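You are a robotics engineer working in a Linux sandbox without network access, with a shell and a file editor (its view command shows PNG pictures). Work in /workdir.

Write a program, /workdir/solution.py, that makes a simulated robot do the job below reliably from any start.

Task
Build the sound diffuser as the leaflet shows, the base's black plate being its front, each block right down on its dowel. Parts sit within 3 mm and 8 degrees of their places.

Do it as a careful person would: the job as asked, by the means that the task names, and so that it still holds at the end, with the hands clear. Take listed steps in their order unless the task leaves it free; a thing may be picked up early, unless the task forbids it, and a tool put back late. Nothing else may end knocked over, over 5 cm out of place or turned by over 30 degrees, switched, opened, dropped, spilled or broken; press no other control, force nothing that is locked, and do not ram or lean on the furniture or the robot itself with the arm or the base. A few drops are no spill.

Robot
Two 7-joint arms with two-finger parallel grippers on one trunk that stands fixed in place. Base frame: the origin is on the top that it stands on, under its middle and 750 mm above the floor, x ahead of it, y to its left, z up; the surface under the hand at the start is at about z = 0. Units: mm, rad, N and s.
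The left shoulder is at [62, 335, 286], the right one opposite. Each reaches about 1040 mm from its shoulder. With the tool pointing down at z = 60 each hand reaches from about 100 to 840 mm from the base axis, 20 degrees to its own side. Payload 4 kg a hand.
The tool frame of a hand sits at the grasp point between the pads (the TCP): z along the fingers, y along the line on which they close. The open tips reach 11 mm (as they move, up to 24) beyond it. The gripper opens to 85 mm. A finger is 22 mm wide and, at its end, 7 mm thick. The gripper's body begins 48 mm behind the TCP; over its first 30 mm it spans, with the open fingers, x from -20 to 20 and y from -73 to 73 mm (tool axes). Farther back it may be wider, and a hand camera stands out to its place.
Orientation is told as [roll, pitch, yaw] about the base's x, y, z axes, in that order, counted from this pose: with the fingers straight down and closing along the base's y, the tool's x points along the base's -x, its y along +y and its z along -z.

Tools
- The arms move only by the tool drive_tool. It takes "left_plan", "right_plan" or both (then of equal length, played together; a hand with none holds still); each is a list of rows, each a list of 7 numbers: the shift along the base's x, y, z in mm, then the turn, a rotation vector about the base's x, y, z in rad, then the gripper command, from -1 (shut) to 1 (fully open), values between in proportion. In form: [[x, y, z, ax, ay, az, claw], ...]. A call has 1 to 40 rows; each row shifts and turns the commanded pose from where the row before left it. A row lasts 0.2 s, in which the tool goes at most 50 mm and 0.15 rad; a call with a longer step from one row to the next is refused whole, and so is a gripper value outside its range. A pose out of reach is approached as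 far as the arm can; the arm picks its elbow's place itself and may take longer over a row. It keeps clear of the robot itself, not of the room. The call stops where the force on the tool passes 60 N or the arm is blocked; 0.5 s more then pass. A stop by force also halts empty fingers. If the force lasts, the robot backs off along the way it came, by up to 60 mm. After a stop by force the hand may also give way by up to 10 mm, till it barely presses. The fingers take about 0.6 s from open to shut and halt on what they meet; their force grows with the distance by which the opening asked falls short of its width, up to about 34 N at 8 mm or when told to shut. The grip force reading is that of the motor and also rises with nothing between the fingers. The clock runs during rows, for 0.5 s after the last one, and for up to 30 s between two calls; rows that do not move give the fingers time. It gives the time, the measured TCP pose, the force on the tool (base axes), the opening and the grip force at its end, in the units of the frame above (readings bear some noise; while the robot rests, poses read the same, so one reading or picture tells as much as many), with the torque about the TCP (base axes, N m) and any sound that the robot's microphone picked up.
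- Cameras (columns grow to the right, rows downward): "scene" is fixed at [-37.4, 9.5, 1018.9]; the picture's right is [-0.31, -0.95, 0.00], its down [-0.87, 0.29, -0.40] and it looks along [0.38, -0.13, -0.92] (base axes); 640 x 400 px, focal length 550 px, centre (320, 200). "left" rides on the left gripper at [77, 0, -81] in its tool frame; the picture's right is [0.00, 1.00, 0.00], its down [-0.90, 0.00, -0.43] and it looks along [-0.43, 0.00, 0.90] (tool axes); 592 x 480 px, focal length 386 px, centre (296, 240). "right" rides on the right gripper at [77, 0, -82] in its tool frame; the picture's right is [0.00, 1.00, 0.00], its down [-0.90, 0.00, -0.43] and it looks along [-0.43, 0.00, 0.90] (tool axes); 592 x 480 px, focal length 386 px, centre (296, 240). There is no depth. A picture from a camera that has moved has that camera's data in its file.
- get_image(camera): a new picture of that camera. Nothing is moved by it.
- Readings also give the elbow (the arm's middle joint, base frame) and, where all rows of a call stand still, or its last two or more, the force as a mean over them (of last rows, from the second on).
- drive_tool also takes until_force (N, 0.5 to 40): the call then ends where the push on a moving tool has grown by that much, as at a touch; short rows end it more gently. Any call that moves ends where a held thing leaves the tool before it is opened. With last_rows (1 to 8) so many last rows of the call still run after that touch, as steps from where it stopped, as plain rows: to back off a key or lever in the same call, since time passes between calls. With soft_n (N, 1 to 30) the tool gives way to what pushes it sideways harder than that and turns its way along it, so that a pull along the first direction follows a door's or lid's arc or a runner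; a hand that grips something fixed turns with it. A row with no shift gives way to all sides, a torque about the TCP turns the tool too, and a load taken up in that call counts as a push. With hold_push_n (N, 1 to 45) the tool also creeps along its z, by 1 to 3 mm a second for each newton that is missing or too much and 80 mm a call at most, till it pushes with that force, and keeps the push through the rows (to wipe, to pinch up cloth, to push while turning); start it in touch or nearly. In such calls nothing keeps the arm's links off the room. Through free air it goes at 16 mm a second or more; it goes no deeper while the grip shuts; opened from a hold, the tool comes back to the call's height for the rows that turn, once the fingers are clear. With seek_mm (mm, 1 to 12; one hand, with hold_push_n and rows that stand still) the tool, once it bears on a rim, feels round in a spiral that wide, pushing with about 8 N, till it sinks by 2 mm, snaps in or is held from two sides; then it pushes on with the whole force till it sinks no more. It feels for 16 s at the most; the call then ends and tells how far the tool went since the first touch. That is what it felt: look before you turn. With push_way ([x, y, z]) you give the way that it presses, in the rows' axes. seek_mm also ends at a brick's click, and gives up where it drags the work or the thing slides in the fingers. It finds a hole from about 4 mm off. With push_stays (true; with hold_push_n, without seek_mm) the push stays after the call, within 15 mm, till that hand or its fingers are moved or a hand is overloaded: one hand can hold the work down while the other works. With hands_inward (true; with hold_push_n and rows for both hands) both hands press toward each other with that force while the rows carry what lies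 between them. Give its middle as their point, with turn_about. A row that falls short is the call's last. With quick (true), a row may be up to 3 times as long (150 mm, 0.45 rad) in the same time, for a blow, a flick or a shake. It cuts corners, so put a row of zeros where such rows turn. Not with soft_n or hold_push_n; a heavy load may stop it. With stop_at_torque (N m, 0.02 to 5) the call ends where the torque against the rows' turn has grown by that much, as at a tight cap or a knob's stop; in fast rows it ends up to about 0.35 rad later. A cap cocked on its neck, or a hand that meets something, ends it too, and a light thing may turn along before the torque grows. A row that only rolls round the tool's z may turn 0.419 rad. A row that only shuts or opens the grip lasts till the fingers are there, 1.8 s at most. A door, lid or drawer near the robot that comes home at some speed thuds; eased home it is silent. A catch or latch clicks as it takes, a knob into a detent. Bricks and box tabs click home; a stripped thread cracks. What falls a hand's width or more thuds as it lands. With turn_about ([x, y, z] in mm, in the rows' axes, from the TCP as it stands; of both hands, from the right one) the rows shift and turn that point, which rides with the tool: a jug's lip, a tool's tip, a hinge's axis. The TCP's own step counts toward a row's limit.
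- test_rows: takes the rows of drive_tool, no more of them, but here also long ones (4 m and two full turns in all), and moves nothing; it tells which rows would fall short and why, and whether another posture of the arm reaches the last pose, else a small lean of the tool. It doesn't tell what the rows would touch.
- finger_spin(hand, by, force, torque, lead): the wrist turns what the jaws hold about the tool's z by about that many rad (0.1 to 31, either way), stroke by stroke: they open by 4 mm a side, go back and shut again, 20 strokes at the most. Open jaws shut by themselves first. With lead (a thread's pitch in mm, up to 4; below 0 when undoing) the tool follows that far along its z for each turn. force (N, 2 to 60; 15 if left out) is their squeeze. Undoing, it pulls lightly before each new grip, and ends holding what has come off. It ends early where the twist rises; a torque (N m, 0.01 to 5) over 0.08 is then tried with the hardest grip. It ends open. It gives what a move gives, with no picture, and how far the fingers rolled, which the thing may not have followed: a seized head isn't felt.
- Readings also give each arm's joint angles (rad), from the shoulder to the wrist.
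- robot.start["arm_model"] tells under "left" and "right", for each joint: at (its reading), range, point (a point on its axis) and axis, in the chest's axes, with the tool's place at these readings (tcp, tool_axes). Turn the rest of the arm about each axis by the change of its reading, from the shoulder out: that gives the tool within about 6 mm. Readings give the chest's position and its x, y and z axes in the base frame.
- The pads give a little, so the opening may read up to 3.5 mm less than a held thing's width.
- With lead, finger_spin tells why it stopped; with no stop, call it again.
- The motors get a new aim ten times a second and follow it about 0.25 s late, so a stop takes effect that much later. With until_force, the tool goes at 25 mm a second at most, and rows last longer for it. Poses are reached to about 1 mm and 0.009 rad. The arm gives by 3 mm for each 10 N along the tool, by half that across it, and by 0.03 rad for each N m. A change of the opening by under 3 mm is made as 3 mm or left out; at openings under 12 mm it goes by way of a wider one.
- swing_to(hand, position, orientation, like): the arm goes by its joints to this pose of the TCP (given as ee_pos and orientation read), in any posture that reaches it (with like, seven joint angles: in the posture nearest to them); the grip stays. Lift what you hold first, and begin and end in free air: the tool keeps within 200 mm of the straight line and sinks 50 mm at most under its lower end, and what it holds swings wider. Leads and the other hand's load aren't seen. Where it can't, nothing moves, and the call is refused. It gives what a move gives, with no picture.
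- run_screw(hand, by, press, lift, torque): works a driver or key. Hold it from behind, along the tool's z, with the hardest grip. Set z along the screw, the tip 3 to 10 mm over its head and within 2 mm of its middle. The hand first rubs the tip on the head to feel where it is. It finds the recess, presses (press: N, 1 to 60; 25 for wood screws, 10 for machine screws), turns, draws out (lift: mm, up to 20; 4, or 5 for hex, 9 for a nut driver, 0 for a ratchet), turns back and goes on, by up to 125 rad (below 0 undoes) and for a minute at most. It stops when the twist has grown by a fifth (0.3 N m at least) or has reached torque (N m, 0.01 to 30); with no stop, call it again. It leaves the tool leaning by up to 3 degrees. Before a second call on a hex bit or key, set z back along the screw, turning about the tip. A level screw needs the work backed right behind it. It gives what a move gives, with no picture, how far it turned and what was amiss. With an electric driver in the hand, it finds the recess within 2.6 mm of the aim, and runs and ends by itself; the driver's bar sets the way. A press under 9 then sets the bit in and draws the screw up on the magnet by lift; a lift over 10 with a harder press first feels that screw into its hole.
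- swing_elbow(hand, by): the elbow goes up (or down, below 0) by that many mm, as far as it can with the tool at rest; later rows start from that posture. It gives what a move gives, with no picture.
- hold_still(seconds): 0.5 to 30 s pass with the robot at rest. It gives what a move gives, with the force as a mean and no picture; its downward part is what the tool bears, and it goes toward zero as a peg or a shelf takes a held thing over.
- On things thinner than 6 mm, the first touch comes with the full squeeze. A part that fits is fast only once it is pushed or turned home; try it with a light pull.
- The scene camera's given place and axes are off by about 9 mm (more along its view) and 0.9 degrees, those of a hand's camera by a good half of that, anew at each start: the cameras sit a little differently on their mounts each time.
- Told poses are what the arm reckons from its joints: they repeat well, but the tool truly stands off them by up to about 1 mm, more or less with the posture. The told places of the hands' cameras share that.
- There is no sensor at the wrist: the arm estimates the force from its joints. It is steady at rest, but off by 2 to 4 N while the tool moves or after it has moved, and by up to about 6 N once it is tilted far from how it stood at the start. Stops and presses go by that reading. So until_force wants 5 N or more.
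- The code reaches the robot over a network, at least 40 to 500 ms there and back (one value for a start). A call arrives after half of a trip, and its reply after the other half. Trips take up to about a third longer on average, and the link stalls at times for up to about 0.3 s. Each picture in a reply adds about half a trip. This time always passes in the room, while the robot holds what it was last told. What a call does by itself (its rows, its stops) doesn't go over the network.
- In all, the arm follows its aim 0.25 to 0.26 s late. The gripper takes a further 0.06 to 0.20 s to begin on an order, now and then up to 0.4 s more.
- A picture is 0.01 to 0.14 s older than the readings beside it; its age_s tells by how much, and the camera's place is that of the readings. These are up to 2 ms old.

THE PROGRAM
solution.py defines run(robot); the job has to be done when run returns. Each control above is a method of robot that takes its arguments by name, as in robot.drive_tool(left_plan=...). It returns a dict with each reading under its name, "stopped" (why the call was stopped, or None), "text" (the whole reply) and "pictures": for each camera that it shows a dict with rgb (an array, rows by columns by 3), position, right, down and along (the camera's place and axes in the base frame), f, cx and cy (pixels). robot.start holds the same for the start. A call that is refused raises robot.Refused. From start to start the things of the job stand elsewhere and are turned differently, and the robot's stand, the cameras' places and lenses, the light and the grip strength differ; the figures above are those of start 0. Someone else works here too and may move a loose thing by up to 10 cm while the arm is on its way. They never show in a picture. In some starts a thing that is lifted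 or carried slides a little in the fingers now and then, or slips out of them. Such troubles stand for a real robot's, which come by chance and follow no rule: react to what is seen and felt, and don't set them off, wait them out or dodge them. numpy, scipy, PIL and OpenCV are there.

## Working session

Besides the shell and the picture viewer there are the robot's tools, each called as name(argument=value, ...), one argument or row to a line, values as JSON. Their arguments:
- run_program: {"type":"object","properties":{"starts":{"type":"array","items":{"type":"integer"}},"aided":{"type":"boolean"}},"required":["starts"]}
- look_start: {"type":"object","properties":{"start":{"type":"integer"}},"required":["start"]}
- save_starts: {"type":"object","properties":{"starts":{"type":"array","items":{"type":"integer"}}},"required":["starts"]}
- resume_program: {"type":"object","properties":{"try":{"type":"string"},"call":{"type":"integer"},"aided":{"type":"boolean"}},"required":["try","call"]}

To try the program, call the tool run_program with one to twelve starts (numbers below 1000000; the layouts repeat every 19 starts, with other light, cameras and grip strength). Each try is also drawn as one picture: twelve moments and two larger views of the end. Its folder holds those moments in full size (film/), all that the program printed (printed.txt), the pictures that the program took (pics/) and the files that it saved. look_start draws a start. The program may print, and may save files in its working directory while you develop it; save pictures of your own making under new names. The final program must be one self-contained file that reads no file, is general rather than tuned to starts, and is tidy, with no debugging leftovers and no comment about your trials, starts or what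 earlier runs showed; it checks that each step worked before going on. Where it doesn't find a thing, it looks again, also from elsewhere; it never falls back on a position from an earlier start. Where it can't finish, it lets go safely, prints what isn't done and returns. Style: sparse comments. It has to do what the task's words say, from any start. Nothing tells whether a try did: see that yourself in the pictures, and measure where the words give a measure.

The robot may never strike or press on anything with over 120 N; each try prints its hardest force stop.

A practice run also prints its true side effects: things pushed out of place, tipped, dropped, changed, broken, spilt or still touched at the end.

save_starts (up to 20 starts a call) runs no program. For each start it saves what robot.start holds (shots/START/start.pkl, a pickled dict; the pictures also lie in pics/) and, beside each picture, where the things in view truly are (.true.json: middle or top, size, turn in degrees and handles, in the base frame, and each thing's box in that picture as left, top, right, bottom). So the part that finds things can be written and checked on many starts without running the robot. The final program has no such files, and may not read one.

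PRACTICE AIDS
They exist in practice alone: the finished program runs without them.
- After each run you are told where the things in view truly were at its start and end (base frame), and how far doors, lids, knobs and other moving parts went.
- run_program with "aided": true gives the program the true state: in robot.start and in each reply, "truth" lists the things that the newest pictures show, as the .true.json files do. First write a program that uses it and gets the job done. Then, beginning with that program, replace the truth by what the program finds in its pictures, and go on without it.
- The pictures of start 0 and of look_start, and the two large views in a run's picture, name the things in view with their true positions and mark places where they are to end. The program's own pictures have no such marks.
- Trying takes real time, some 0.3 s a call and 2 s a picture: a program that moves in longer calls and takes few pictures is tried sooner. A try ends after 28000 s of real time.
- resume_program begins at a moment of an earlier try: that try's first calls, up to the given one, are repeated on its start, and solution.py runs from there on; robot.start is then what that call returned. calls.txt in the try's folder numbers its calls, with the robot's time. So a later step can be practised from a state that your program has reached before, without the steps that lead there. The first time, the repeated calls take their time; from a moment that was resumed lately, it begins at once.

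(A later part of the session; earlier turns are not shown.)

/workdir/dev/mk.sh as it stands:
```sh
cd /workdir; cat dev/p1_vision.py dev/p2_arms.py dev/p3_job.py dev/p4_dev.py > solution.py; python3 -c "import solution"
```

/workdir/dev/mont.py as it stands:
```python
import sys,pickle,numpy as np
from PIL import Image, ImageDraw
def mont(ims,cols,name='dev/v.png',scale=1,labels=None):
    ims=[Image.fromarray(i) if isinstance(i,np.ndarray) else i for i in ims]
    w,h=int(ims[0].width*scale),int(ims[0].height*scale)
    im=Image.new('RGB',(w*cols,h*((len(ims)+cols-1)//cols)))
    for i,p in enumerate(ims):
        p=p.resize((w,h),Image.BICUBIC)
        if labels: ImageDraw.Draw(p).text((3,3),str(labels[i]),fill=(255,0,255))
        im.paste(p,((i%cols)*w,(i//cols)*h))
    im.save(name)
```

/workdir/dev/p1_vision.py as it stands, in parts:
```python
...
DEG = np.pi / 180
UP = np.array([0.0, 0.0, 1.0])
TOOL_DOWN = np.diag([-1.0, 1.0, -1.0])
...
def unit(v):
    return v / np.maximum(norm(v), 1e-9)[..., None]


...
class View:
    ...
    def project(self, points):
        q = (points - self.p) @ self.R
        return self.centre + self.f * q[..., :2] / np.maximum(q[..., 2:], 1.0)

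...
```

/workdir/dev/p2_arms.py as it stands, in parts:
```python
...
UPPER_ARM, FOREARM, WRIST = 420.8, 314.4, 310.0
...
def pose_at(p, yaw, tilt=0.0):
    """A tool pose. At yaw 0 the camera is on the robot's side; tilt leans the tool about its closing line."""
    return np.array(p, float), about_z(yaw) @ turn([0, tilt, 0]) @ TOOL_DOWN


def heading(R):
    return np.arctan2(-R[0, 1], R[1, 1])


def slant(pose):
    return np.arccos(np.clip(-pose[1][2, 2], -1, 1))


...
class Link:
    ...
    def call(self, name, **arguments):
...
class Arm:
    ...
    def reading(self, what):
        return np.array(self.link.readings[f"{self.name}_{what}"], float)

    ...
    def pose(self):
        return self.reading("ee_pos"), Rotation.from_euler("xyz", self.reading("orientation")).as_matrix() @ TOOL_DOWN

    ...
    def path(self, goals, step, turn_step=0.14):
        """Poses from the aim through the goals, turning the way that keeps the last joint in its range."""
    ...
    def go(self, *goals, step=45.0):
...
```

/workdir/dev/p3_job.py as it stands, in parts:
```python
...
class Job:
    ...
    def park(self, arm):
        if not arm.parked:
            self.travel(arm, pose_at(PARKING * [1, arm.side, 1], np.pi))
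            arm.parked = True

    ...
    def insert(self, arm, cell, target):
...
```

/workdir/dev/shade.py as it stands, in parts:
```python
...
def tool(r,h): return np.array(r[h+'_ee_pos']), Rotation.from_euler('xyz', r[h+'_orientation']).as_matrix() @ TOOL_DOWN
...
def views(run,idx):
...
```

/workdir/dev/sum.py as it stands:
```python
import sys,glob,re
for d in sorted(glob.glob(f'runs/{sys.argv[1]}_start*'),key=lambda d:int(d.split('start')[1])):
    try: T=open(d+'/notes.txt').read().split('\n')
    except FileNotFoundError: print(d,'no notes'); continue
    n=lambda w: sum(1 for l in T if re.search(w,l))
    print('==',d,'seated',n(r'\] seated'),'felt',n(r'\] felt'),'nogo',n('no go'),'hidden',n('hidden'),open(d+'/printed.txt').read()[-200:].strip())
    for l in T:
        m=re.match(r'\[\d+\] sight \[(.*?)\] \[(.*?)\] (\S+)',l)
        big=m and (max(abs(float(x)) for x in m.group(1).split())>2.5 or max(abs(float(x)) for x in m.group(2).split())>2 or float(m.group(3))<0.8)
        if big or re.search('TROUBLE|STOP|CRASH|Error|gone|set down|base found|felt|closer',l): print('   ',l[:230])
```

run_program(
  starts=[14,5,7],
  aided=true,
)

```text
start 14: the program ran to its end; ended at 74 s after 36 calls; force stops 0; side effects: none; picture: runs/012_start14/film.png
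truly, at the start (base frame, mm): diffuser base middle [199.0, -59.0, 21.0], turned -109.0 degrees; yellow block middle [189.0, 295.0, 32.0], turned -88.0 degrees; blue block middle [331.0, 295.0, 56.0], turned -90.0 degrees; white block middle [165.0, -236.0, 20.0], turned -91.0 degrees; red block middle [260.0, 295.0, 44.0], turned -87.0 degrees; white block middle [189.0, 223.0, 20.0], turned -89.0 degrees; red block middle [236.0, -234.0, 44.0], turned -90.0 degrees; blue block middle [307.0, -233.0, 56.0], turned -92.0 degrees; yellow block middle [166.0, -308.0, 32.0], turned -87.0 degrees; blue block middle [331.0, 223.0, 56.0], turned -90.0 degrees; yellow block middle [237.0, -306.0, 32.0], turned -91.0 degrees; red block middle [260.0, 223.0, 44.0], turned -87.0 degrees; white block middle [308.0, -305.0, 20.0], turned -88.0 degrees; leaflet middle [509.0, -49.0, 133.0], turned -91.0 degrees; white lead middle [285.0, -431.0, 4.0]; purple lead middle [284.0, -491.0, 4.0]
truly, at the end (base frame, mm): diffuser base middle [199.0, -59.0, 21.0], turned -109.0 degrees; yellow block middle [189.0, 295.0, 32.0], turned -88.0 degrees; blue block middle [331.0, 295.0, 56.0], turned -90.0 degrees; white block middle [165.0, -236.0, 20.0], turned -91.0 degrees; red block middle [260.0, 295.0, 44.0], turned -87.0 degrees; white block middle [189.0, 223.0, 20.0], turned -89.0 degrees; red block middle [236.0, -234.0, 44.0], turned -90.0 degrees; blue block middle [307.0, -233.0, 56.0], turned -92.0 degrees; yellow block middle [166.0, -308.0, 32.0], turned -87.0 degrees; blue block middle [331.0, 223.0, 56.0], turned -90.0 degrees; yellow block middle [237.0, -306.0, 32.0], turned -91.0 degrees; red block middle [260.0, 223.0, 44.0], turned -87.0 degrees; white block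 middle [308.0, -305.0, 20.0], turned -88.0 degrees; purple lead middle [284.0, -491.0, 4.0]; yellow lead middle [284.0, 499.0, 4.0]; blue lead middle [284.0, 439.0, 4.0]
Not finished: the right arm stopped: stopped in row 14 (right hand): the arm was blocked (upper arm on something outside); the commanded pose is now the measured one. Not done (row from the back, column from the left): [(1, 1), (1, 2), (1, 3), (1, 4), (2, 1), (2, 2), (2, 3), (2, 4), (3, 1), (3, 2), (3, 3), (3, 4)]

start 5: the program ran to its end; ended at 515 s after 344 calls; force stops 0; side effects: none; picture: runs/012_start5/film.png
truly, at the start (base frame, mm): diffuser base middle [204.0, -119.0, 21.0], turned -89.0 degrees; yellow block middle [189.0, 245.0, 32.0], turned -88.0 degrees; blue block middle [331.0, 245.0, 56.0], turned -90.0 degrees; white block middle [174.0, -295.0, 20.0], turned -86.0 degrees; red block middle [260.0, 245.0, 44.0], turned -87.0 degrees; white block middle [189.0, 173.0, 20.0], turned -89.0 degrees; red block middle [244.0, -287.0, 44.0], turned -85.0 degrees; blue block middle [315.0, -279.0, 56.0], turned -87.0 degrees; yellow block middle [182.0, -366.0, 32.0], turned -82.0 degrees; blue block middle [331.0, 173.0, 56.0], turned -90.0 degrees; yellow block middle [252.0, -359.0, 32.0], turned -86.0 degrees; red block middle [260.0, 173.0, 44.0], turned -87.0 degrees; white block middle [323.0, -351.0, 20.0], turned -83.0 degrees; leaflet middle [527.0, -109.0, 133.0], turned -98.0 degrees; white lead middle [285.0, -481.0, 4.0]; purple lead middle [284.0, -541.0, 4.0]
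truly, at the end (base frame, mm): diffuser base middle [204.0, -119.0, 21.0], turned -89.0 degrees; yellow block middle [205.0, -179.0, 56.0], turned -90.0 degrees; blue block middle [331.0, 245.0, 56.0], turned -90.0 degrees; white block middle [165.0, -140.0, 44.0], turned 180.0 degrees; red block middle [381.0, 2.0, 40.0], turned 135.0 degrees; white block middle [204.0, -60.0, 44.0], turned -90.0 degrees; red block middle [245.0, -139.0, 68.0], turned -179.0 degrees; blue block middle [315.0, -279.0, 56.0], turned -87.0 degrees; yellow block middle [164.0, -60.0, 56.0], turned -89.0 degrees; blue block middle [331.0, 173.0, 56.0], turned -90.0 degrees; yellow block middle [245.0, -99.0, 56.0], turned -89.0 degrees; red block middle [205.0, -99.0, 68.0], turned -89.0 degrees; white block middle [245.0, -179.0, 44.0], turned 1.0 degrees; grey block tray middle [248.0, -323.0, 6.0], turned -84.0 degrees; leaflet middle [527.0, -109.0, 133.0], turned -98.0 degrees; yellow lead middle [284.0, 449.0, 4.0]
Not finished: the right arm stopped: stopped in row 7 (right hand): the arm was blocked (forearm on something outside); the commanded pose is now the measured one. Not done (row from the back, column from the left): [(1, 1), (2, 3), (3, 2), (3, 4)]

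start 7: the program ran to its end; ended at 1151 s after 691 calls; force stops 0; side effects: none; picture: runs/012_start7/film.png
truly, at the start (base frame, mm): diffuser base middle [256.0, -110.0, 21.0], turned -97.0 degrees; yellow block middle [239.0, 245.0, 32.0], turned -88.0 degrees; white block middle [211.0, -278.0, 20.0], turned -99.0 degrees; red block middle [310.0, 245.0, 44.0], turned -87.0 degrees; white block middle [239.0, 173.0, 20.0], turned -89.0 degrees; red block middle [281.0, -287.0, 44.0], turned -98.0 degrees; blue block middle [352.0, -297.0, 56.0], turned -100.0 degrees; yellow block middle [202.0, -350.0, 32.0], turned -95.0 degrees; blue block middle [381.0, 173.0, 56.0], turned -90.0 degrees; yellow block middle [272.0, -359.0, 32.0], turned -99.0 degrees; red block middle [310.0, 173.0, 44.0], turned -87.0 degrees; white block middle [342.0, -368.0, 20.0], turned -96.0 degrees; leaflet middle [585.0, -115.0, 133.0], turned -85.0 degrees; purple lead middle [334.0, -541.0, 4.0]; orange lead middle [334.0, -601.0, 4.0]; white lead middle [335.0, -481.0, 4.0]
truly, at the end (base frame, mm): diffuser base middle [256.0, -110.0, 21.0], turned -97.0 degrees; yellow block middle [251.0, -169.0, 56.0], turned 173.0 degrees; blue block middle [255.0, -130.0, 80.0], turned 173.0 degrees; white block middle [215.0, -125.0, 44.0], turned -96.0 degrees; red block middle [211.0, -165.0, 68.0], turned -96.0 degrees; white block middle [264.0, -50.0, 44.0], turned -96.0 degrees; red block middle [295.0, -135.0, 68.0], turned 173.0 degrees; blue block middle [220.0, -85.0, 80.0], turned -97.0 degrees; yellow block middle [299.0, -95.0, 56.0], turned -96.0 degrees; blue block middle [304.0, -55.0, 80.0], turned -97.0 degrees; yellow block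 middle [224.0, -46.0, 56.0], turned -6.0 degrees; red block middle [260.0, -90.0, 68.0], turned -97.0 degrees; white block middle [290.0, -174.0, 44.0], turned -7.0 degrees; grey block tray middle [277.0, -323.0, 6.0], turned -97.0 degrees; white plug middle [242.0, -461.0, 7.0], turned -90.0 degrees; yellow lead middle [334.0, 449.0, 4.0]
Not finished: a block was not seen on its dowel. Not done (row from the back, column from the left): [(1, 2)]
```

```bash
cd /workdir && python3 dev/sum.py 012 | cut -c1-200 | head -70; cat runs/012_start14/notes.txt | cut -c1-250; grep final runs/012_start7/notes.txt | head -24
```

```text
== runs/012_start5 seated 8 felt 0 nogo 0 hidden 2 ow 7 (right hand): the arm was blocked (forearm on something outside); the commanded pose is now the measured one. Not done (row from the back, colum
    [112] sight [-0.06  0.31  4.26] [-0.21  1.01  0.13] 1.00 <yellow [ 204.3 -181.8  164.8] yaw -89.7 lean 0.9 err [-0.7  0.2 -0.2] 0.3 t1>
    [124] TROUBLE a block was not where it had been
    [195] STOP drive_tool stopped in row 8 (left hand): the held thing left the tool; the commanded pose is now the measured one [[186.90 -84.70 213.90]] 
    [195] TROUBLE a block slipped out of the fingers
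    [226] closer <red [233.3  70.7  20.1] yaw -1.7 lean 89.9 err [ 0.3 -0.3  1.1] -13.7 t90> 1.00 4
    [246] sight [2.66 0.23 1.34] [-0.04  2.32  0.04] 0.98 <red [384.   -0.9  66.6] yaw -135.1 lean 2.4 err [ 1.  -0.9 -0.4] -0.1 t2>
    [248] set down [ 0.    0.   -0.16]
    [251] STOP drive_tool stopped in row 11 (right hand): the arm was blocked (upper arm on something outside); the commanded pose is now the measured one [[359.40 -307.00 258.80]] 
    [252] TROUBLE the right arm stopped: stopped in row 11 (right hand): the arm was blocked (upper arm on something outside); the commanded pose is now the measured one
    [269] STOP drive_tool stopped in row 7 (right hand): the arm was blocked (forearm on something outside); the commanded pose is now the measured one [[244.90 -212.10 208.10]] 
    [270] TROUBLE the right arm stopped: stopped in row 7 (right hand): the arm was blocked (forearm on something outside); the commanded pose is now the measured one
    [287] STOP drive_tool stopped in row 7 (right hand): the arm was blocked (forearm on something outside); the commanded pose is now the measured one [[249.40 -220.30 211.70]] 
    [288] TROUBLE the right arm stopped: stopped in row 7 (right hand): the arm was blocked (forearm on something outside); the commanded pose is now the measured one
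    [305] STOP drive_tool stopped in row 7 (right hand): the arm was blocked (forearm on something outside); the commanded pose is now the measured one [[248.60 -221.10 211.90]] 
    [306] TROUBLE the right arm stopped: stopped in row 7 (right hand): the arm was blocked (forearm on something outside); the commanded pose is now the measured one
    [323] STOP drive_tool stopped in row 7 (right hand): the arm was blocked (forearm on something outside); the commanded pose is now the measured one [[249.60 -223.10 211.70]] 
    [324] TROUBLE the right arm stopped: stopped in row 7 (right hand): the arm was blocked (forearm on something outside); the commanded pose is now the measured one
    [341] STOP drive_tool stopped in row 7 (right hand): the arm was blocked (forearm on something outside); the commanded pose is now the measured one [[249.90 -220.70 211.40]] 
    [342] TROUBLE the right arm stopped: stopped in row 7 (right hand): the arm was blocked (forearm on something outside); the commanded pose is now the measured one
    [343] STOP drive_tool stopped in row 5 (right hand): the arm was blocked (forearm on something outside); the commanded pose is now the measured one [[251.50 -226.00 214.30]] 
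== runs/012_start7 seated 12 felt 1 nogo 0 hidden 1 Not finished: a block was not seen on its dowel. Not done (row from the back, column from the left): [(1, 2)]
    [111] TROUBLE a block was not where it had been
    [205] sight [-0.99 -0.95  2.51] [ 0.06  1.31 -0.09] 0.93 <red [ 209.5 -162.8  178.9] yaw 173.5 lean 1.2 err [-0.5  1.2 -2.1] -0.5 t0>
    [272] STOP drive_tool stopped in row 3 (right hand): it sank and bears again, or is held from two sides; the commanded pose is now the measured one [[220.60 -84.90 123.20]] 
    [273] felt True -0.48
    [294] TROUBLE a block was not seen on its dowel
    [346] closer <yellow [298.5 -95.1  57.2] yaw 173.6 lean 2.4 err [-0.5 -0.1  1.2] -0.4 t0> 0.98 4
    [364] TROUBLE a block was not seen on its dowel
    [415] closer <yellow [299.8 -94.9  57. ] yaw 83.4 lean 0.6 err [0.8 0.1 1. ] -0.6 t0> 0.92 4
    [431] TROUBLE the right arm stopped: it fell short
    [452] STOP drive_tool stopped in row 4 (right hand): the arm was blocked (upper arm on something outside); the commanded pose is now the measured one [[258.60 -168.00 221.50]] 
    [453] TROUBLE the right arm stopped: stopped in row 4 (right hand): the arm was blocked (upper arm on something outside); the commanded pose is now the measured one
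    [487] TROUBLE a block was not seen on its dowel
    [524] closer <yellow [ 553.3 -281.7   48.6] yaw -84.6 lean 31.2 err [ 254.3 -186.7   -7.4] 11.4 t0> 0.08 3
    [525] STOP drive_tool stopped in row 3 (right hand): the arm was blocked (upper arm on something outside); the commanded pose is now the measured one [[526.70 -287.10 207.10]] 
    [526] TROUBLE the right arm stopped: stopped in row 3 (right hand): the arm was blocked (upper arm on something outside); the commanded pose is now the measured one
    [538] STOP drive_tool stopped in row 25 (right hand): the arm was blocked (upper arm on something outside); the commanded pose is now the measured one [[354.00 -177.70 180.70]] 
    [539] TROUBLE the right arm stopped: stopped in row 25 (right hand): the arm was blocked (upper arm on something outside); the commanded pose is now the measured one
    [581] closer <yellow [299.5 -94.5  58. ] yaw -96.3 lean 0.0 err [0.5 0.5 2. ] -0.3 t0> 1.00 4
    [599] TROUBLE a block was not seen on its dowel
    [649] closer <yellow [299.3 -97.3  57.5] yaw 83.8 lean 5.6 err [ 0.3 -2.3  1.5] -0.2 t0> 0.93 4
    [654] STOP drive_tool stopped in row 3 (right hand): the arm was blocked (upper arm on something outside); the commanded pose is now the measured one [[259.90 -170.50 222.90]] 
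    [655] TROUBLE the right arm stopped: stopped in row 3 (right hand): the arm was blocked (upper arm on something outside); the commanded pose is now the measured one
    [689] TROUBLE a block was not seen on its dowel
    [690] STOP drive_tool stopped in row 11 (right hand): the arm was blocked (upper arm on something outside); the commanded pose is now the measured one [[341.00 -436.70 312.10]] 
== runs/012_start14 seated 0 felt 0 nogo 0 hidden 0 side); the commanded pose is now the measured one. Not done (row from the back, column from the left): [(1, 1), (1, 2), (1, 3), (1, 4), (2, 1), (2, 
    [34] STOP drive_tool stopped in row 14 (right hand): the arm was blocked (upper arm on something outside); the commanded pose is now the measured one [[232.40 -291.30 177.50]] 
[16] calibrated left [-3.18 -0.68 -2.29 -0.    0.01 -0.01] [0.16 0.18 0.20 0.19] <wood [200.9 -61.1  16.8] yaw -18.3 lean 0.0 err [ 1.1 -1.8 -0.2] 0.7 t0>
[32] calibrated right [ 0.98 -0.82 -1.58  0.   -0.01 -0.02] [0.14 0.28 0.14 0.22] <wood [199.5 -60.1  17. ] yaw -18.8 lean 0.0 err [-0.3 -0.8  0. ] 0.2 t0>
[32]   candidate True <blue [ 307.4 -233.2   57.8] yaw -3.4 lean 0.2 err [ 0.4 -0.2  1.8] -1.4 t0> 2.47 0.90 3
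[32]   hole 1 1.22 -0.02
[32] enter <blue [ 307.4 -233.2   57.8] yaw -3.4 lean 0.2 err [ 0.4 -0.2  1.8] -1.4 t0> -1 0
[32]   candidate True <blue [330.3 224.2  55.6] yaw -91.3 lean 0.2 err [-0.7  1.2 -0.4] -1.3 t0> 1.30 0.76 2
[32]   hole 1 0.85 0.00
[32]   hole 1 1.26 -0.00
[32] enter <blue [330.3 224.2  55.6] yaw -91.3 lean 0.2 err [-0.7  1.2 -0.4] -1.3 t0> -1 0
[32]   candidate True <blue [463.8 -15.4  57.9] yaw 166.2 lean 0.4 err [156.8 217.6   1.9] -11.8 t0> 0.42 0.28 2
[32]   candidate True <blue [464.3 -13.9  53.5] yaw -52.9 lean 0.2 err [157.3 219.1  -2.5] 39.1 t0> 0.42 0.35 3
[32]   candidate True <blue [329.6 295.8  58.5] yaw 0.2 lean 0.3 err [-1.4  0.8  2.5] 0.2 t0> 0.80 0.99 1
[32]   hole 1 1.15 -0.01
[32] enter <blue [329.6 295.8  58.5] yaw 0.2 lean 0.3 err [-1.4  0.8  2.5] 0.2 t0> -1 0
[32]   candidate True <red [ 237.1 -234.8   46.3] yaw -90.3 lean 0.1 err [ 1.1 -0.8  2.3] -0.3 t0> 2.19 0.81 3
[32]   hole 1 1.10 -0.06
[32]   hole 1 1.11 -0.06
[32] enter <red [ 237.1 -234.8   46.3] yaw -90.3 lean 0.1 err [ 1.1 -0.8  2.3] -0.3 t0> -1 0
[32]   candidate True <red [ 457.3 -171.4   44.3] yaw 124.2 lean 0.1 err [221.3  62.6   0.3] 34.2 t0> 0.59 0.23 3
[32]   candidate True <red [257.9 223.1  43.5] yaw -177.3 lean 0.1 err [-2.1  0.1 -0.5] -0.3 t0> 1.50 0.80 2
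[32]   hole 1 0.83 -0.04
[32]   hole 1 1.17 -0.04
[32] enter <red [257.9 223.1  43.5] yaw -177.3 lean 0.1 err [-2.1  0.1 -0.5] -0.3 t0> -1 0
[32]   candidate True <red [459.2 -31.3  42.1] yaw 74.1 lean 0.0 err [223.2 202.7  -1.9] -15.9 t0> 0.20 0 2
[32]   candidate True <red [259.4 295.2  45.7] yaw 3.8 lean 0.1 err [-0.6  0.2  1.7] 0.8 t0> 0.83 0.98 1
[32]   hole 1 1.08 -0.10
[32] enter <red [259.4 295.2  45.7] yaw 3.8 lean 0.1 err [-0.6  0.2  1.7] 0.8 t0> -1 0
[32]   candidate True <yellow [ 474.1 -161.4   29.2] yaw 38.8 lean 0.0 err [237.1 144.6  -2.8] 39.8 t0> 0.24 0 4
[32]   candidate True <yellow [ 238.3 -306.6   33.5] yaw -1.4 lean 0.2 err [ 1.3 -0.6  1.5] -0.4 t0> 2.15 0.68 3
[32]   candidate True <yellow [ 168.5 -309.8   34.5] yaw -83.7 lean 0.1 err [ 2.5 -1.8  2.5] 3.3 t0> 1.72 0.61 3
[32]   candidate True <yellow [186.6 295.5  29.8] yaw -87.8 lean 0.1 err [-2.4  0.5 -2.2] 0.2 t0> 0.95 0.85 2
[32]   hole 1 0.94 0.01
[32] enter <yellow [186.6 295.5  29.8] yaw -87.8 lean 0.1 err [-2.4  0.5 -2.2] 0.2 t0> -1 0
[32]   candidate True <yellow [ 238.3 -306.6   33.5] yaw 178.6 lean 0.2 err [ 1.3 -0.6  1.5] -0.4 t0> 2.15 0.67 3
[32]   candidate True <yellow [ 168.6 -309.7   35.1] yaw -84.3 lean 0.2 err [ 2.6 -1.7  3.1] 2.7 t0> 1.73 0.60 3
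[32]   candidate True <yellow [ 238.3 -306.6   33.7] yaw -91.4 lean 0.2 err [ 1.3 -0.6  1.7] -0.4 t0> 2.15 0.68 3
[32]   candidate True <yellow [ 168.6 -309.7   34.9] yaw -83.9 lean 0.2 err [ 2.6 -1.7  2.9] 3.1 t0> 1.73 0.60 3
[32]   candidate True <yellow [ 473.  -162.    31.6] yaw 129.8 lean 0.1 err [236.  144.   -0.4] 40.8 t0> 0.48 0.17 3
[32]   candidate True <white [ 166.2 -236.2   22.4] yaw -1.3 lean 0.0 err [ 1.2 -0.2  2.4] -0.3 t0> 1.66 0.76 3
[32]   hole 1 0.90 -0.02
[32]   hole 1 0.90 -0.01
[32] enter <white [ 166.2 -236.2   22.4] yaw -1.3 lean 0.0 err [ 1.2 -0.2  2.4] -0.3 t0> -1 0
[32]   candidate True <white [ 309.1 -304.9   23. ] yaw 1.7 lean 0.0 err [1.1 0.1 3. ] -0.3 t0> 2.22 0.79 3
[32]   hole 1 0.90 0.04
[32]   hole 1 1.05 0.04
[32] enter <white [ 309.1 -304.9   23. ] yaw 1.7 lean 0.0 err [1.1 0.1 3. ] -0.3 t0> -1 0
[32]   candidate True <white [431.4 -87.1  18.5] yaw -174.8 lean 0.0 err [123.4 217.9  -1.5] 3.2 t0> 1.35 0.42 3
[32]   candidate True <white [186.8 222.3  19.6] yaw -88.3 lean 0.0 err [-2.2 -0.7 -0.4] 0.7 t0> 1.22 0.70 2
[32]   candidate True <white [186.6 222.6  18.9] yaw -88.2 lean 0.0 err [-2.4 -0.4 -1.1] 0.8 t0> 1.22 0.77 2
[32]   hole 1 0.74 0.04
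[32]   hole 1 0.95 0.02
[32] enter <white [186.6 222.6  18.9] yaw -88.2 lean 0.0 err [-2.4 -0.4 -1.1] 0.8 t0> -1 0
[32]   candidate False <yellow [ 450.  -152.5   37.4] yaw -23.0 lean 29.1 err [213.  153.5   5.4] -22.0 t0> -0.03 0 3
[32]   candidate False <yellow [ 448.5 -209.4   32.1] yaw 90.5 lean 23.0 err [211.5  96.6   0.1] 1.5 t0> 0.55 0.31 3
[32]   candidate False <yellow [ 470.4 -166.8   48.5] yaw 86.0 lean 31.2 err [233.4 139.2  16.5] -3.0 t0> 0.71 0.19 4
[32]   candidate False <yellow [ 238.3 -307.2   33.5] yaw 178.8 lean 1.9 err [ 1.3 -1.2  1.5] -0.2 t0> 2.33 0.69 3
[34] STOP drive_tool stopped in row 14 (right hand): the arm was blocked (upper arm on something outside); the commanded pose is now the measured one [[232.40 -291.30 177.50]] 
[294] final (0, 0) [ 0.27 -0.21  0.01] -0.56 0.93 5
[294] final (0, 1) [0.   0.06 1.36] 0.25 0.08 2
[294] final (0, 2) [-0.28 -0.17  0.58] -0.03 0.98 6
[294] final (0, 3) [-0.16 -0.22  0.41] -0.02 1.00 2
[294] final (1, 0) [-0.2   0.39  0.78] 0.23 1.00 3
[294] final (1, 1) [-0.21  0.26 -0.01] -0.38 0.95 6
[294] final (1, 2) [ 0.04 -0.04  0.41] -0.11 0.97 6
[294] final (1, 3) [0.22 0.06 0.56] -0.24 0.99 3
[294] final (2, 0) [-0.4   0.11  0.8 ] -0.06 0.92 4
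[294] final (2, 1) [-0.07  0.43 -0.  ] -0.23 0.95 6
[294] final (2, 2) [-0.79  0.15 -0.08] 0.62 0.93 2
[294] final (2, 3) [0.37 0.1  0.78] 0.03 0.91 6
[364] final (0, 0) [ 0.24 -0.11  0.22] -0.57 0.96 5
[364] final (0, 1) [ 0.16 -0.05  0.72] 0.28 0.08 2
[364] final (0, 2) [-0.28 -0.23  0.56] -0.09 0.96 6
[364] final (0, 3) [ 0.02 -0.24  0.5 ] -0.26 1.00 2
[364] final (1, 0) [-0.27  0.37  0.92] 0.05 1.00 3
[364] final (1, 1) [-0.24  0.26 -0.06] -0.35 0.96 6
[364] final (1, 2) [ 0.04 -0.13  0.45] 0.11 0.96 6
[364] final (1, 3) [0.25 0.03 0.3 ] -0.09 1.00 3
[364] final (2, 0) [-0.53  0.11  0.84] -0.23 0.91 4
[364] final (2, 1) [ 0.04  0.46 -0.15] -0.20 0.92 6
[364] final (2, 2) [-0.69  0.25  0.49] 0.46 0.95 2
[364] final (2, 3) [ 0.28 -0.07  0.62] 0.08 0.96 6
```

View /workdir/runs/012_start14/film.png

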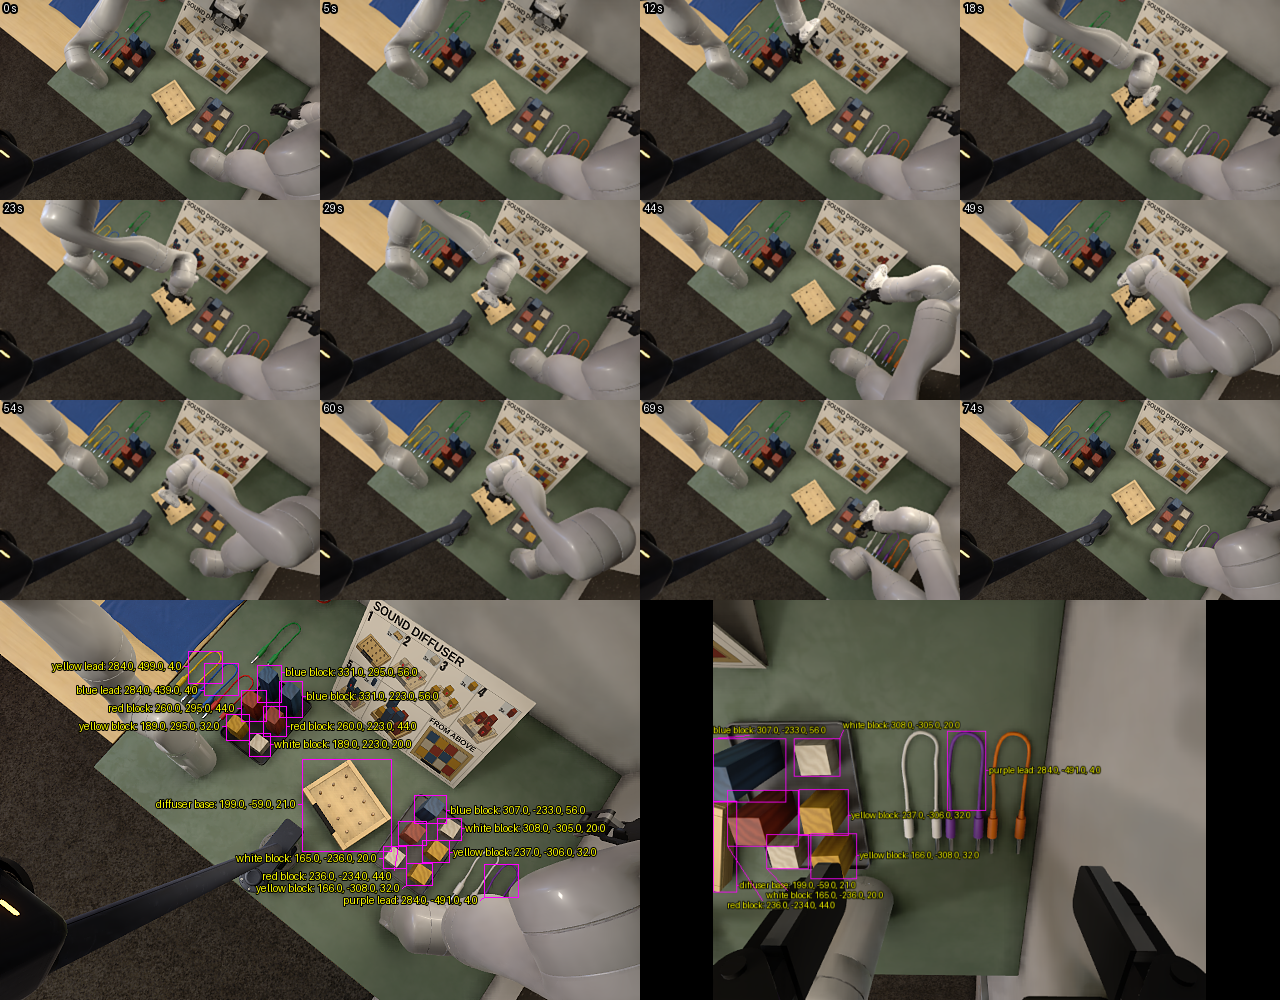

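```bash
cd /workdir && cat > dev/elb.py <<'E'
import sys,pickle; sys.path.insert(0,'dev'); sys.path.insert(0,'.')
from shade import *
def swivel(r,h):
    s=1 if h=='left' else -1; sh=np.array([62,335*s,286.]); p,R=tool(r,h); w=p-WRIST*R[:,2]; way=unit(w-sh); e=np.array(r[h+'_elbow'])-sh
    up=unit(UP-way*way[2]); out=np.cross(up,way)*s
    return np.degrees(np.arctan2(e@out,e@up)),w
if __name__=='__main__':
    run,h,a,b=sys.argv[1],sys.argv[2],int(sys.argv[3]),int(sys.argv[4])
    st,L=pickle.load(open(f'runs/{run}/log.pkl','rb'))
    for i,(n,k,r) in enumerate(L):
        if a<=i<=b and (n=='drive_tool' and h+'_plan' in k or n=='swing_elbow' and k['hand']==h):
            p,R=tool(r,h); sw,w=swivel(r,h)
            print(i,n[0],len(k.get(h+'_plan',[])),'tcp',np.round(p),'hd %.0f sl %.0f'%(heading(R)/DEG,slant((p,R))/DEG),'wr',np.round(w),'elb',np.round(r[h+'_elbow']),'sw %.0f'%sw,np.array(r[h+'_joint angles']),'STOP' if r['stopped'] and 'blocked' in r['stopped'] else '')
E
python3 dev/elb.py 012_start14 right 0 40; echo; python3 dev/elb.py 012_start5 right 170 275;python3 - <<'E'
import pickle
st,L=pickle.load(open('/workdir/runs/012_start14/log.pkl','rb'))
for j in st['arm_model']['right']['joints'] if isinstance(st['arm_model']['right'],dict) and 'joints' in st['arm_model']['right'] else st['arm_model']['right']: print(j)
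E
```

```text
0 d 23 tcp [ 354. -485.  326.] hd -180 sl 0 wr [ 352. -484.  636.] elb [  82. -339.  706.] sw -1 [-0.14  0.05  0.37  1.75 -0.02  1.34  0.52] 
19 d 14 tcp [ 289. -369.  301.] hd -90 sl 20 wr [ 288. -475.  592.] elb [  30. -335.  706.] sw 3 [-0.04 -0.08  0.5   2.01 -0.27  1.38  2.18] 
21 d 4 tcp [ 289. -200.  300.] hd -90 sl 20 wr [ 288. -305.  592.] elb [  -3. -348.  701.] sw 1 [ 0.2  -0.16  0.08  2.09 -0.36  1.19  1.58] 
24 d 5 tcp [204. -62. 172.] hd -90 sl 0 wr [204. -61. 481.] elb [ 121. -273.  698.] sw 4 [ 0.82  0.2  -0.3   2.14  0.09  0.81  0.4 ] 
27 d 12 tcp [203. -61. 171.] hd -0 sl 0 wr [203. -62. 481.] elb [ 147. -284.  695.] sw 10 [ 0.55  0.24 -0.62  2.14  0.2   0.81  1.84] 
30 d 23 tcp [203. -61. 171.] hd -180 sl 0 wr [204. -61. 481.] elb [ 108. -265.  699.] sw 2 [ 1.    0.19 -0.08  2.15  0.02  0.8  -1.1 ] 
33 d 14 tcp [ 232. -291.  178.] hd -91 sl 10 wr [ 233. -344.  483.] elb [  23. -464.  683.] sw 25 [ 1.24 -0.35  1.04  2.49  0.18  0.8   1.2 ] STOP
34 d 3 tcp [ 228. -234.  178.] hd -112 sl 9 wr [ 212. -277.  484.] elb [  27. -415.  697.] sw 11 [ 1.13 -0.23  0.65  2.51  0.06  0.7   0.67] 
35 d 10 tcp [ 355. -485.  325.] hd 180 sl 0 wr [ 357. -483.  635.] elb [ 100. -315.  705.] sw -7 [ 0.57  0.09  1.16  1.76 -0.07  1.35  0.6 ] 

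199 d 13 tcp [185. -73. 176.] hd -90 sl 8 wr [ 184. -118.  483.] elb [  86. -316.  706.] sw 2 [ 0.68  0.07 -0.37  2.29 -0.07  0.66  0.57] 
202 d 12 tcp [196. -83. 176.] hd -180 sl 8 wr [151. -83. 483.] elb [  91. -297.  704.] sw 3 [ 0.94  0.11 -0.29  2.25  0.24  0.76 -1.41] 
204 d 11 tcp [ 354. -485.  324.] hd -180 sl 0 wr [ 354. -485.  634.] elb [  92. -327.  705.] sw -4 [ 0.34  0.06  0.89  1.76 -0.05  1.34  0.56] 
233 d 14 tcp [ 289. -369.  299.] hd -90 sl 20 wr [ 289. -475.  591.] elb [  -3. -421.  692.] sw 21 [ 0.88 -0.28  1.19  2.02 -0.08  1.32  1.88] 
235 d 4 tcp [ 289. -199.  299.] hd -90 sl 20 wr [ 289. -304.  591.] elb [  10. -402.  697.] sw 11 [ 0.89 -0.22  0.63  2.1  -0.23  1.14  1.39] 
238 d 9 tcp [235. 108.  93.] hd -92 sl 35 wr [241. 286. 347.] elb [136.  28. 494.] sw -10 [ 1.38  1.05  0.22  1.02 -0.01  1.66  0.34] 
240 d 1 tcp [234. 107.  93.] hd -92 sl 35 wr [239. 287. 345.] elb [135.  29. 492.] sw -10 [ 1.38  1.05  0.23  1.02 -0.    1.67  0.34] 
241 d 9 tcp [235. 107.  41.] hd -92 sl 36 wr [239. 287. 293.] elb [140.  43. 464.] sw -9 [ 1.37  1.13  0.21  1.03 -0.01  1.58  0.32] 
243 d 1 tcp [235. 107.  41.] hd -92 sl 36 wr [240. 287. 294.] elb [140.  43. 464.] sw -9 [ 1.37  1.13  0.21  1.03 -0.01  1.58  0.32] 
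244 d 31 tcp [367.  17. 102.] hd 135 sl 55 wr [189. 197. 281.] elb [ -0.  40. 476.] sw -37 [ 1.75  1.09  0.78  1.52  0.21  1.14 -2.08] 
246 d 1 tcp [366.  18.  92.] hd 135 sl 52 wr [193. 193. 281.] elb [  5.  39. 480.] sw -36 [ 1.74  1.08  0.76  1.53  0.19  1.1  -2.08] 
247 d 4 tcp [366.  18.  76.] hd 135 sl 52 wr [193. 193. 265.] elb [  5.  45. 469.] sw -37 [ 1.74  1.11  0.75  1.53  0.18  1.09 -2.09] 
248 d 1 tcp [366.  18.  76.] hd 135 sl 52 wr [193. 193. 265.] elb [  5.  45. 469.] sw -37 [ 1.74  1.11  0.75  1.53  0.18  1.09 -2.09] 
249 d 2 tcp [366.  18. 132.] hd 135 sl 52 wr [193. 192. 321.] elb [  3.  24. 506.] sw -36 [ 1.75  1.01  0.79  1.53  0.22  1.16 -2.04] 
250 d 14 tcp [ 359. -307.  259.] hd 165 sl 19 wr [ 264. -277.  552.] elb [  94. -517.  662.] sw 36 [ 1.71 -0.48  0.99  2.25  0.77  1.12 -1.33] STOP
251 d 5 tcp [ 360. -177.  211.] hd 152 sl 33 wr [214. -97. 472.] elb [  46. -239.  697.] sw -12 [ 1.81  0.21  0.97  2.26  0.6   0.73 -1.79] 
252 d 1 tcp [ 360. -177.  211.] hd 152 sl 32 wr [214. -99. 473.] elb [  47. -241.  697.] sw -12 [ 1.81  0.2   0.97  2.26  0.6   0.72 -1.79] 
254 d 18 tcp [ 361. -166.  177.] hd -90 sl 8 wr [ 363. -210.  484.] elb [ 294. -497.  594.] sw 52 [ 2.48 -0.77  1.55  2.12  0.79  1.06  0.27] 
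257 d 12 tcp [ 370. -175.  177.] hd 180 sl 8 wr [ 325. -176.  484.] elb [ 183. -370.  687.] sw 18 [ 2.72 -0.32  2.04  2.17  0.54  0.78 -1.02] 
260 d 12 tcp [ 361. -185.  177.] hd 90 sl 8 wr [ 358. -140.  484.] elb [ 223. -351.  674.] sw 20 [ 2.92 -0.41  2.17  2.04  0.53  1.03 -2.61] 
263 d 31 tcp [ 342. -207.  177.] hd -28 sl 8 wr [ 382. -227.  483.] elb [ 409. -531.  409.] sw 95 [ 2.6  -1.29  1.14  2.08  0.98  1.71  0.97] 
266 d 4 tcp [ 218. -141.  176.] hd -28 sl 20 wr [ 310. -190.  468.] elb [ 431. -476.  420.] sw 93 [ 2.75 -1.26  1.12  2.25  0.82  1.44  0.68] 
268 d 22 tcp [ 245. -212.  208.] hd -60 sl 16 wr [ 287. -284.  507.] elb [ 356. -584.  445.] sw 98 [ 2.41 -1.2   0.9   2.31  0.75  1.5   0.3 ] STOP
269 d 3 tcp [ 231. -172.  188.] hd -42 sl 18 wr [ 302. -236.  483.] elb [ 412. -523.  413.] sw 99 [ 2.62 -1.28  0.99  2.29  0.81  1.5   0.47] 
270 d 1 tcp [ 231. -172.  188.] hd -42 sl 18 wr [ 302. -237.  483.] elb [ 411. -523.  413.] sw 100 [ 2.62 -1.28  0.99  2.29  0.81  1.49  0.47] 
272 d 8 tcp [ 231. -163.  177.] hd -90 sl 9 wr [ 231. -211.  483.] elb [ 331. -498.  561.] sw 68 [ 2.56 -0.87  1.13  2.42  0.85  1.16 -0.34] 
275 d 12 tcp [ 241. -172.  177.] hd 180 sl 9 wr [ 193. -170.  483.] elb [ 136. -394.  695.] sw 18 [ 2.34 -0.25  1.28  2.42  0.55  0.8  -1.44] 
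at
range
point
axis
slides
tcp
tool_axes
```

```bash
cd /workdir && cat dev/p1_vision.py dev/p2_arms.py dev/p3_job.py > solution.py && cat >> solution.py <<'E'

np.set_printoptions(precision=2, suppress=True, linewidth=200)
def run(robot):
    job = Job(robot); a = job.right
    def show(tag):
        print(tag, np.round(a.pose[0],1), np.round(a.reading("elbow")), a.reading("joint angles"), a.link.readings["t"])
    job.park(a); job.park(job.left); show("park")
    for mode in ("elbow", "to"):
        a.go(pose_at([203, -61, 200], np.pi)); show("base")
        poses = a.path([pose_at([225, -300, 200], -np.pi / 2, 8 * DEG)], 25)
        for q in poses[3::3]:
            a.go(q); show(" go")
            w = a.aim[0] - WRIST * a.aim[1][:, 2] - a.shoulder
            az = np.arctan2(w[1], w[0]); J = a.reading("joint angles")
            if abs(J[0] - az) > 0.4:
                if mode == "elbow":
                    r = a.link.call("swing_elbow", hand="right", by=100)
                else:
                    like = [az, J[1], 0, J[3], 0, J[5], J[6]]
                    r = a.link.call("swing_to", hand="right", position=a.aim[0].tolist(), orientation=Rotation.from_matrix(a.aim[1] @ TOOL_DOWN).as_euler("xyz").tolist(), like=[float(x) for x in like])
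                show(f"   fix az {az:.2f}"); print("    ", r["stopped"], r["text"].split("\n")[0][:150])
        job.park(a); show("park")
E
```

```text
(no output)
```

run_program(
  starts=[0],
  aided=true,
)

```text
start 0: the program ran to its end; ended at 50 s after 19 calls; force stops 0; side effects: none; picture: runs/013_start0/film.png
truly, at the start (base frame, mm): diffuser base middle [290.0, -121.0, 21.0], turned -83.0 degrees; yellow block middle [239.0, 245.0, 32.0], turned -88.0 degrees; blue block middle [381.0, 245.0, 56.0], turned -90.0 degrees; white block middle [233.0, -282.0, 20.0], turned -96.0 degrees; red block middle [310.0, 245.0, 44.0], turned -87.0 degrees; white block middle [239.0, 173.0, 20.0], turned -89.0 degrees; red block middle [304.0, -287.0, 44.0], turned -95.0 degrees; blue block middle [375.0, -292.0, 56.0], turned -97.0 degrees; yellow block middle [228.0, -354.0, 32.0], turned -92.0 degrees; blue block middle [381.0, 173.0, 56.0], turned -90.0 degrees; yellow block middle [299.0, -359.0, 32.0], turned -96.0 degrees; red block middle [310.0, 173.0, 44.0], turned -87.0 degrees; white block middle [370.0, -364.0, 20.0], turned -93.0 degrees; purple lead middle [334.0, -541.0, 4.0]; white lead middle [335.0, -481.0, 4.0]; orange lead middle [334.0, -601.0, 4.0]
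truly, at the end (base frame, mm): diffuser base middle [290.0, -121.0, 21.0], turned -83.0 degrees; yellow block middle [239.0, 245.0, 32.0], turned -88.0 degrees; blue block middle [381.0, 245.0, 56.0], turned -90.0 degrees; white block middle [233.0, -282.0, 20.0], turned -96.0 degrees; red block middle [310.0, 245.0, 44.0], turned -87.0 degrees; white block middle [239.0, 173.0, 20.0], turned -89.0 degrees; red block middle [304.0, -287.0, 44.0], turned -95.0 degrees; blue block middle [375.0, -292.0, 56.0], turned -97.0 degrees; yellow block middle [228.0, -354.0, 32.0], turned -92.0 degrees; blue block middle [381.0, 173.0, 56.0], turned -90.0 degrees; yellow block middle [299.0, -359.0, 32.0], turned -96.0 degrees; red block middle [310.0, 173.0, 44.0], turned -87.0 degrees; white block middle [370.0, -364.0, 20.0], turned -93.0 degrees; white lead middle [335.0, -481.0, 4.0]; yellow lead middle [334.0, 449.0, 4.0]; purple lead middle [334.0, -541.0, 4.0]
park [ 353.9 -486.1  324.4] [  84. -342.  706.] [-0.26  0.06  0.25  1.75 -0.01  1.34  0.51] 11.2
base [203.  -63.  199.9] [ 127. -301.  700.] [ 0.5   0.18 -0.66  2.08  0.14  0.92 -1.24] 15.1
 go [ 208.1 -118.1  199.1] [  75. -332.  706.] [ 0.32  0.04 -0.67  2.22  0.06  0.86 -0.67] 17.6
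   fix az 0.99 [ 208.  -118.1  199.1] [  75. -332.  706.] [ 0.32  0.04 -0.67  2.22  0.06  0.86 -0.67] 18.9
     None t: 18.9
 go [ 212.6 -172.   199.2] [  15. -351.  704.] [ 0.32 -0.11 -0.43  2.34 -0.06  0.83  0.02] 20.6
   fix az 0.81 [ 212.7 -172.   198.9] [  16. -351.  704.] [ 0.32 -0.11 -0.43  2.34 -0.06  0.83  0.02] 21.8
     None t: 21.8
 go [ 217.8 -227.9  199.5] [ -14. -378.  697.] [ 0.52 -0.21  0.03  2.43 -0.07  0.84  0.65] 23.4
 go [ 222.6 -283.1  198.5] [ -20. -414.  690.] [ 0.76 -0.29  0.55  2.46  0.03  0.89  1.22] 25.0
   fix az 0.06 [ 222.5 -282.8  198.8] [ -29. -366.  696.] [ 0.32 -0.23  0.23  2.45 -0.1   0.9   1.41] 27.1
     None t: 27.1
park [ 354.9 -486.5  324. ] [  89. -338.  706.] [-0.07  0.06  0.45  1.75 -0.03  1.34  0.53] 30.4
base [203.6 -63.  198.8] [ 116. -295.  701.] [ 0.65  0.16 -0.48  2.09  0.09  0.91 -1.18] 34.3
 go [ 208.1 -117.3  198.5] [  73. -330.  706.] [ 0.51  0.04 -0.48  2.22  0.04  0.86 -0.66] 36.8
   fix az 0.99 [ 208.2 -116.2  199.9] [  69. -328.  707.] [ 0.81  0.02 -0.17  2.23  0.03  0.87 -0.64] 39.2
     None t: 39.2
 go [ 213.3 -171.1  200.1] [  30. -364.  704.] [ 0.73 -0.11 -0.07  2.35 -0.01  0.84 -0.06] 40.7
 go [ 218.1 -226.6  200.2] [   2. -405.  696.] [ 0.85 -0.23  0.29  2.44  0.02  0.84  0.52] 42.2
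 go [ 223.5 -281.3  200.5] [  -9. -443.  685.] [ 0.97 -0.33  0.68  2.45  0.11  0.9   1.08] 43.8
   fix az 0.06 [ 223.3 -281.5  200.6] [ -30. -365.  695.] [ 0.31 -0.23  0.2   2.44 -0.09  0.9   1.39] 46.6
     None t: 46.6
park [ 355.4 -484.1  325.1] [  86. -338.  706.] [-0.08  0.06  0.43  1.75 -0.02  1.34  0.52] 50.0
```

```bash
cd /workdir && sh dev/mk.sh && python3 dev/shade.py 012_start7:279,282,285,288,291,294 && python3 - <<'E'
import sys; sys.path.insert(0,'dev'); sys.path.insert(0,'.')
from shade import *
for v in views('012_start7',[279,282,285,288,291,294]):
    px=v.project(np.array([[299,-95,84.]])); print(px, v.tone[int(px[0,1])-3:int(px[0,1])+4,int(px[0,0])-3:int(px[0,0])+4].mean((0,1)), v.lens.table)
E
```

```text
[[434.28 255.44]] [ 0.33 -0.32  0.16] [-0.15 -0.12  4.91]
[[371.05 144.03]] [ 0.32 -0.31  0.15] [-0.15 -0.12  4.91]
[[166.93 289.  ]] [ 0.32 -0.34  0.14] [-0.15 -0.12  4.91]
[[304.71 305.45]] [ 0.31 -0.26  0.18] [-0.15 -0.12  4.91]
[[350.19 284.27]] [ 0.31 -0.32  0.1 ] [-0.15 -0.12  4.91]
[[247.38 175.56]] [ 0.31 -0.25  0.09] [-0.15 -0.12  4.91]
```

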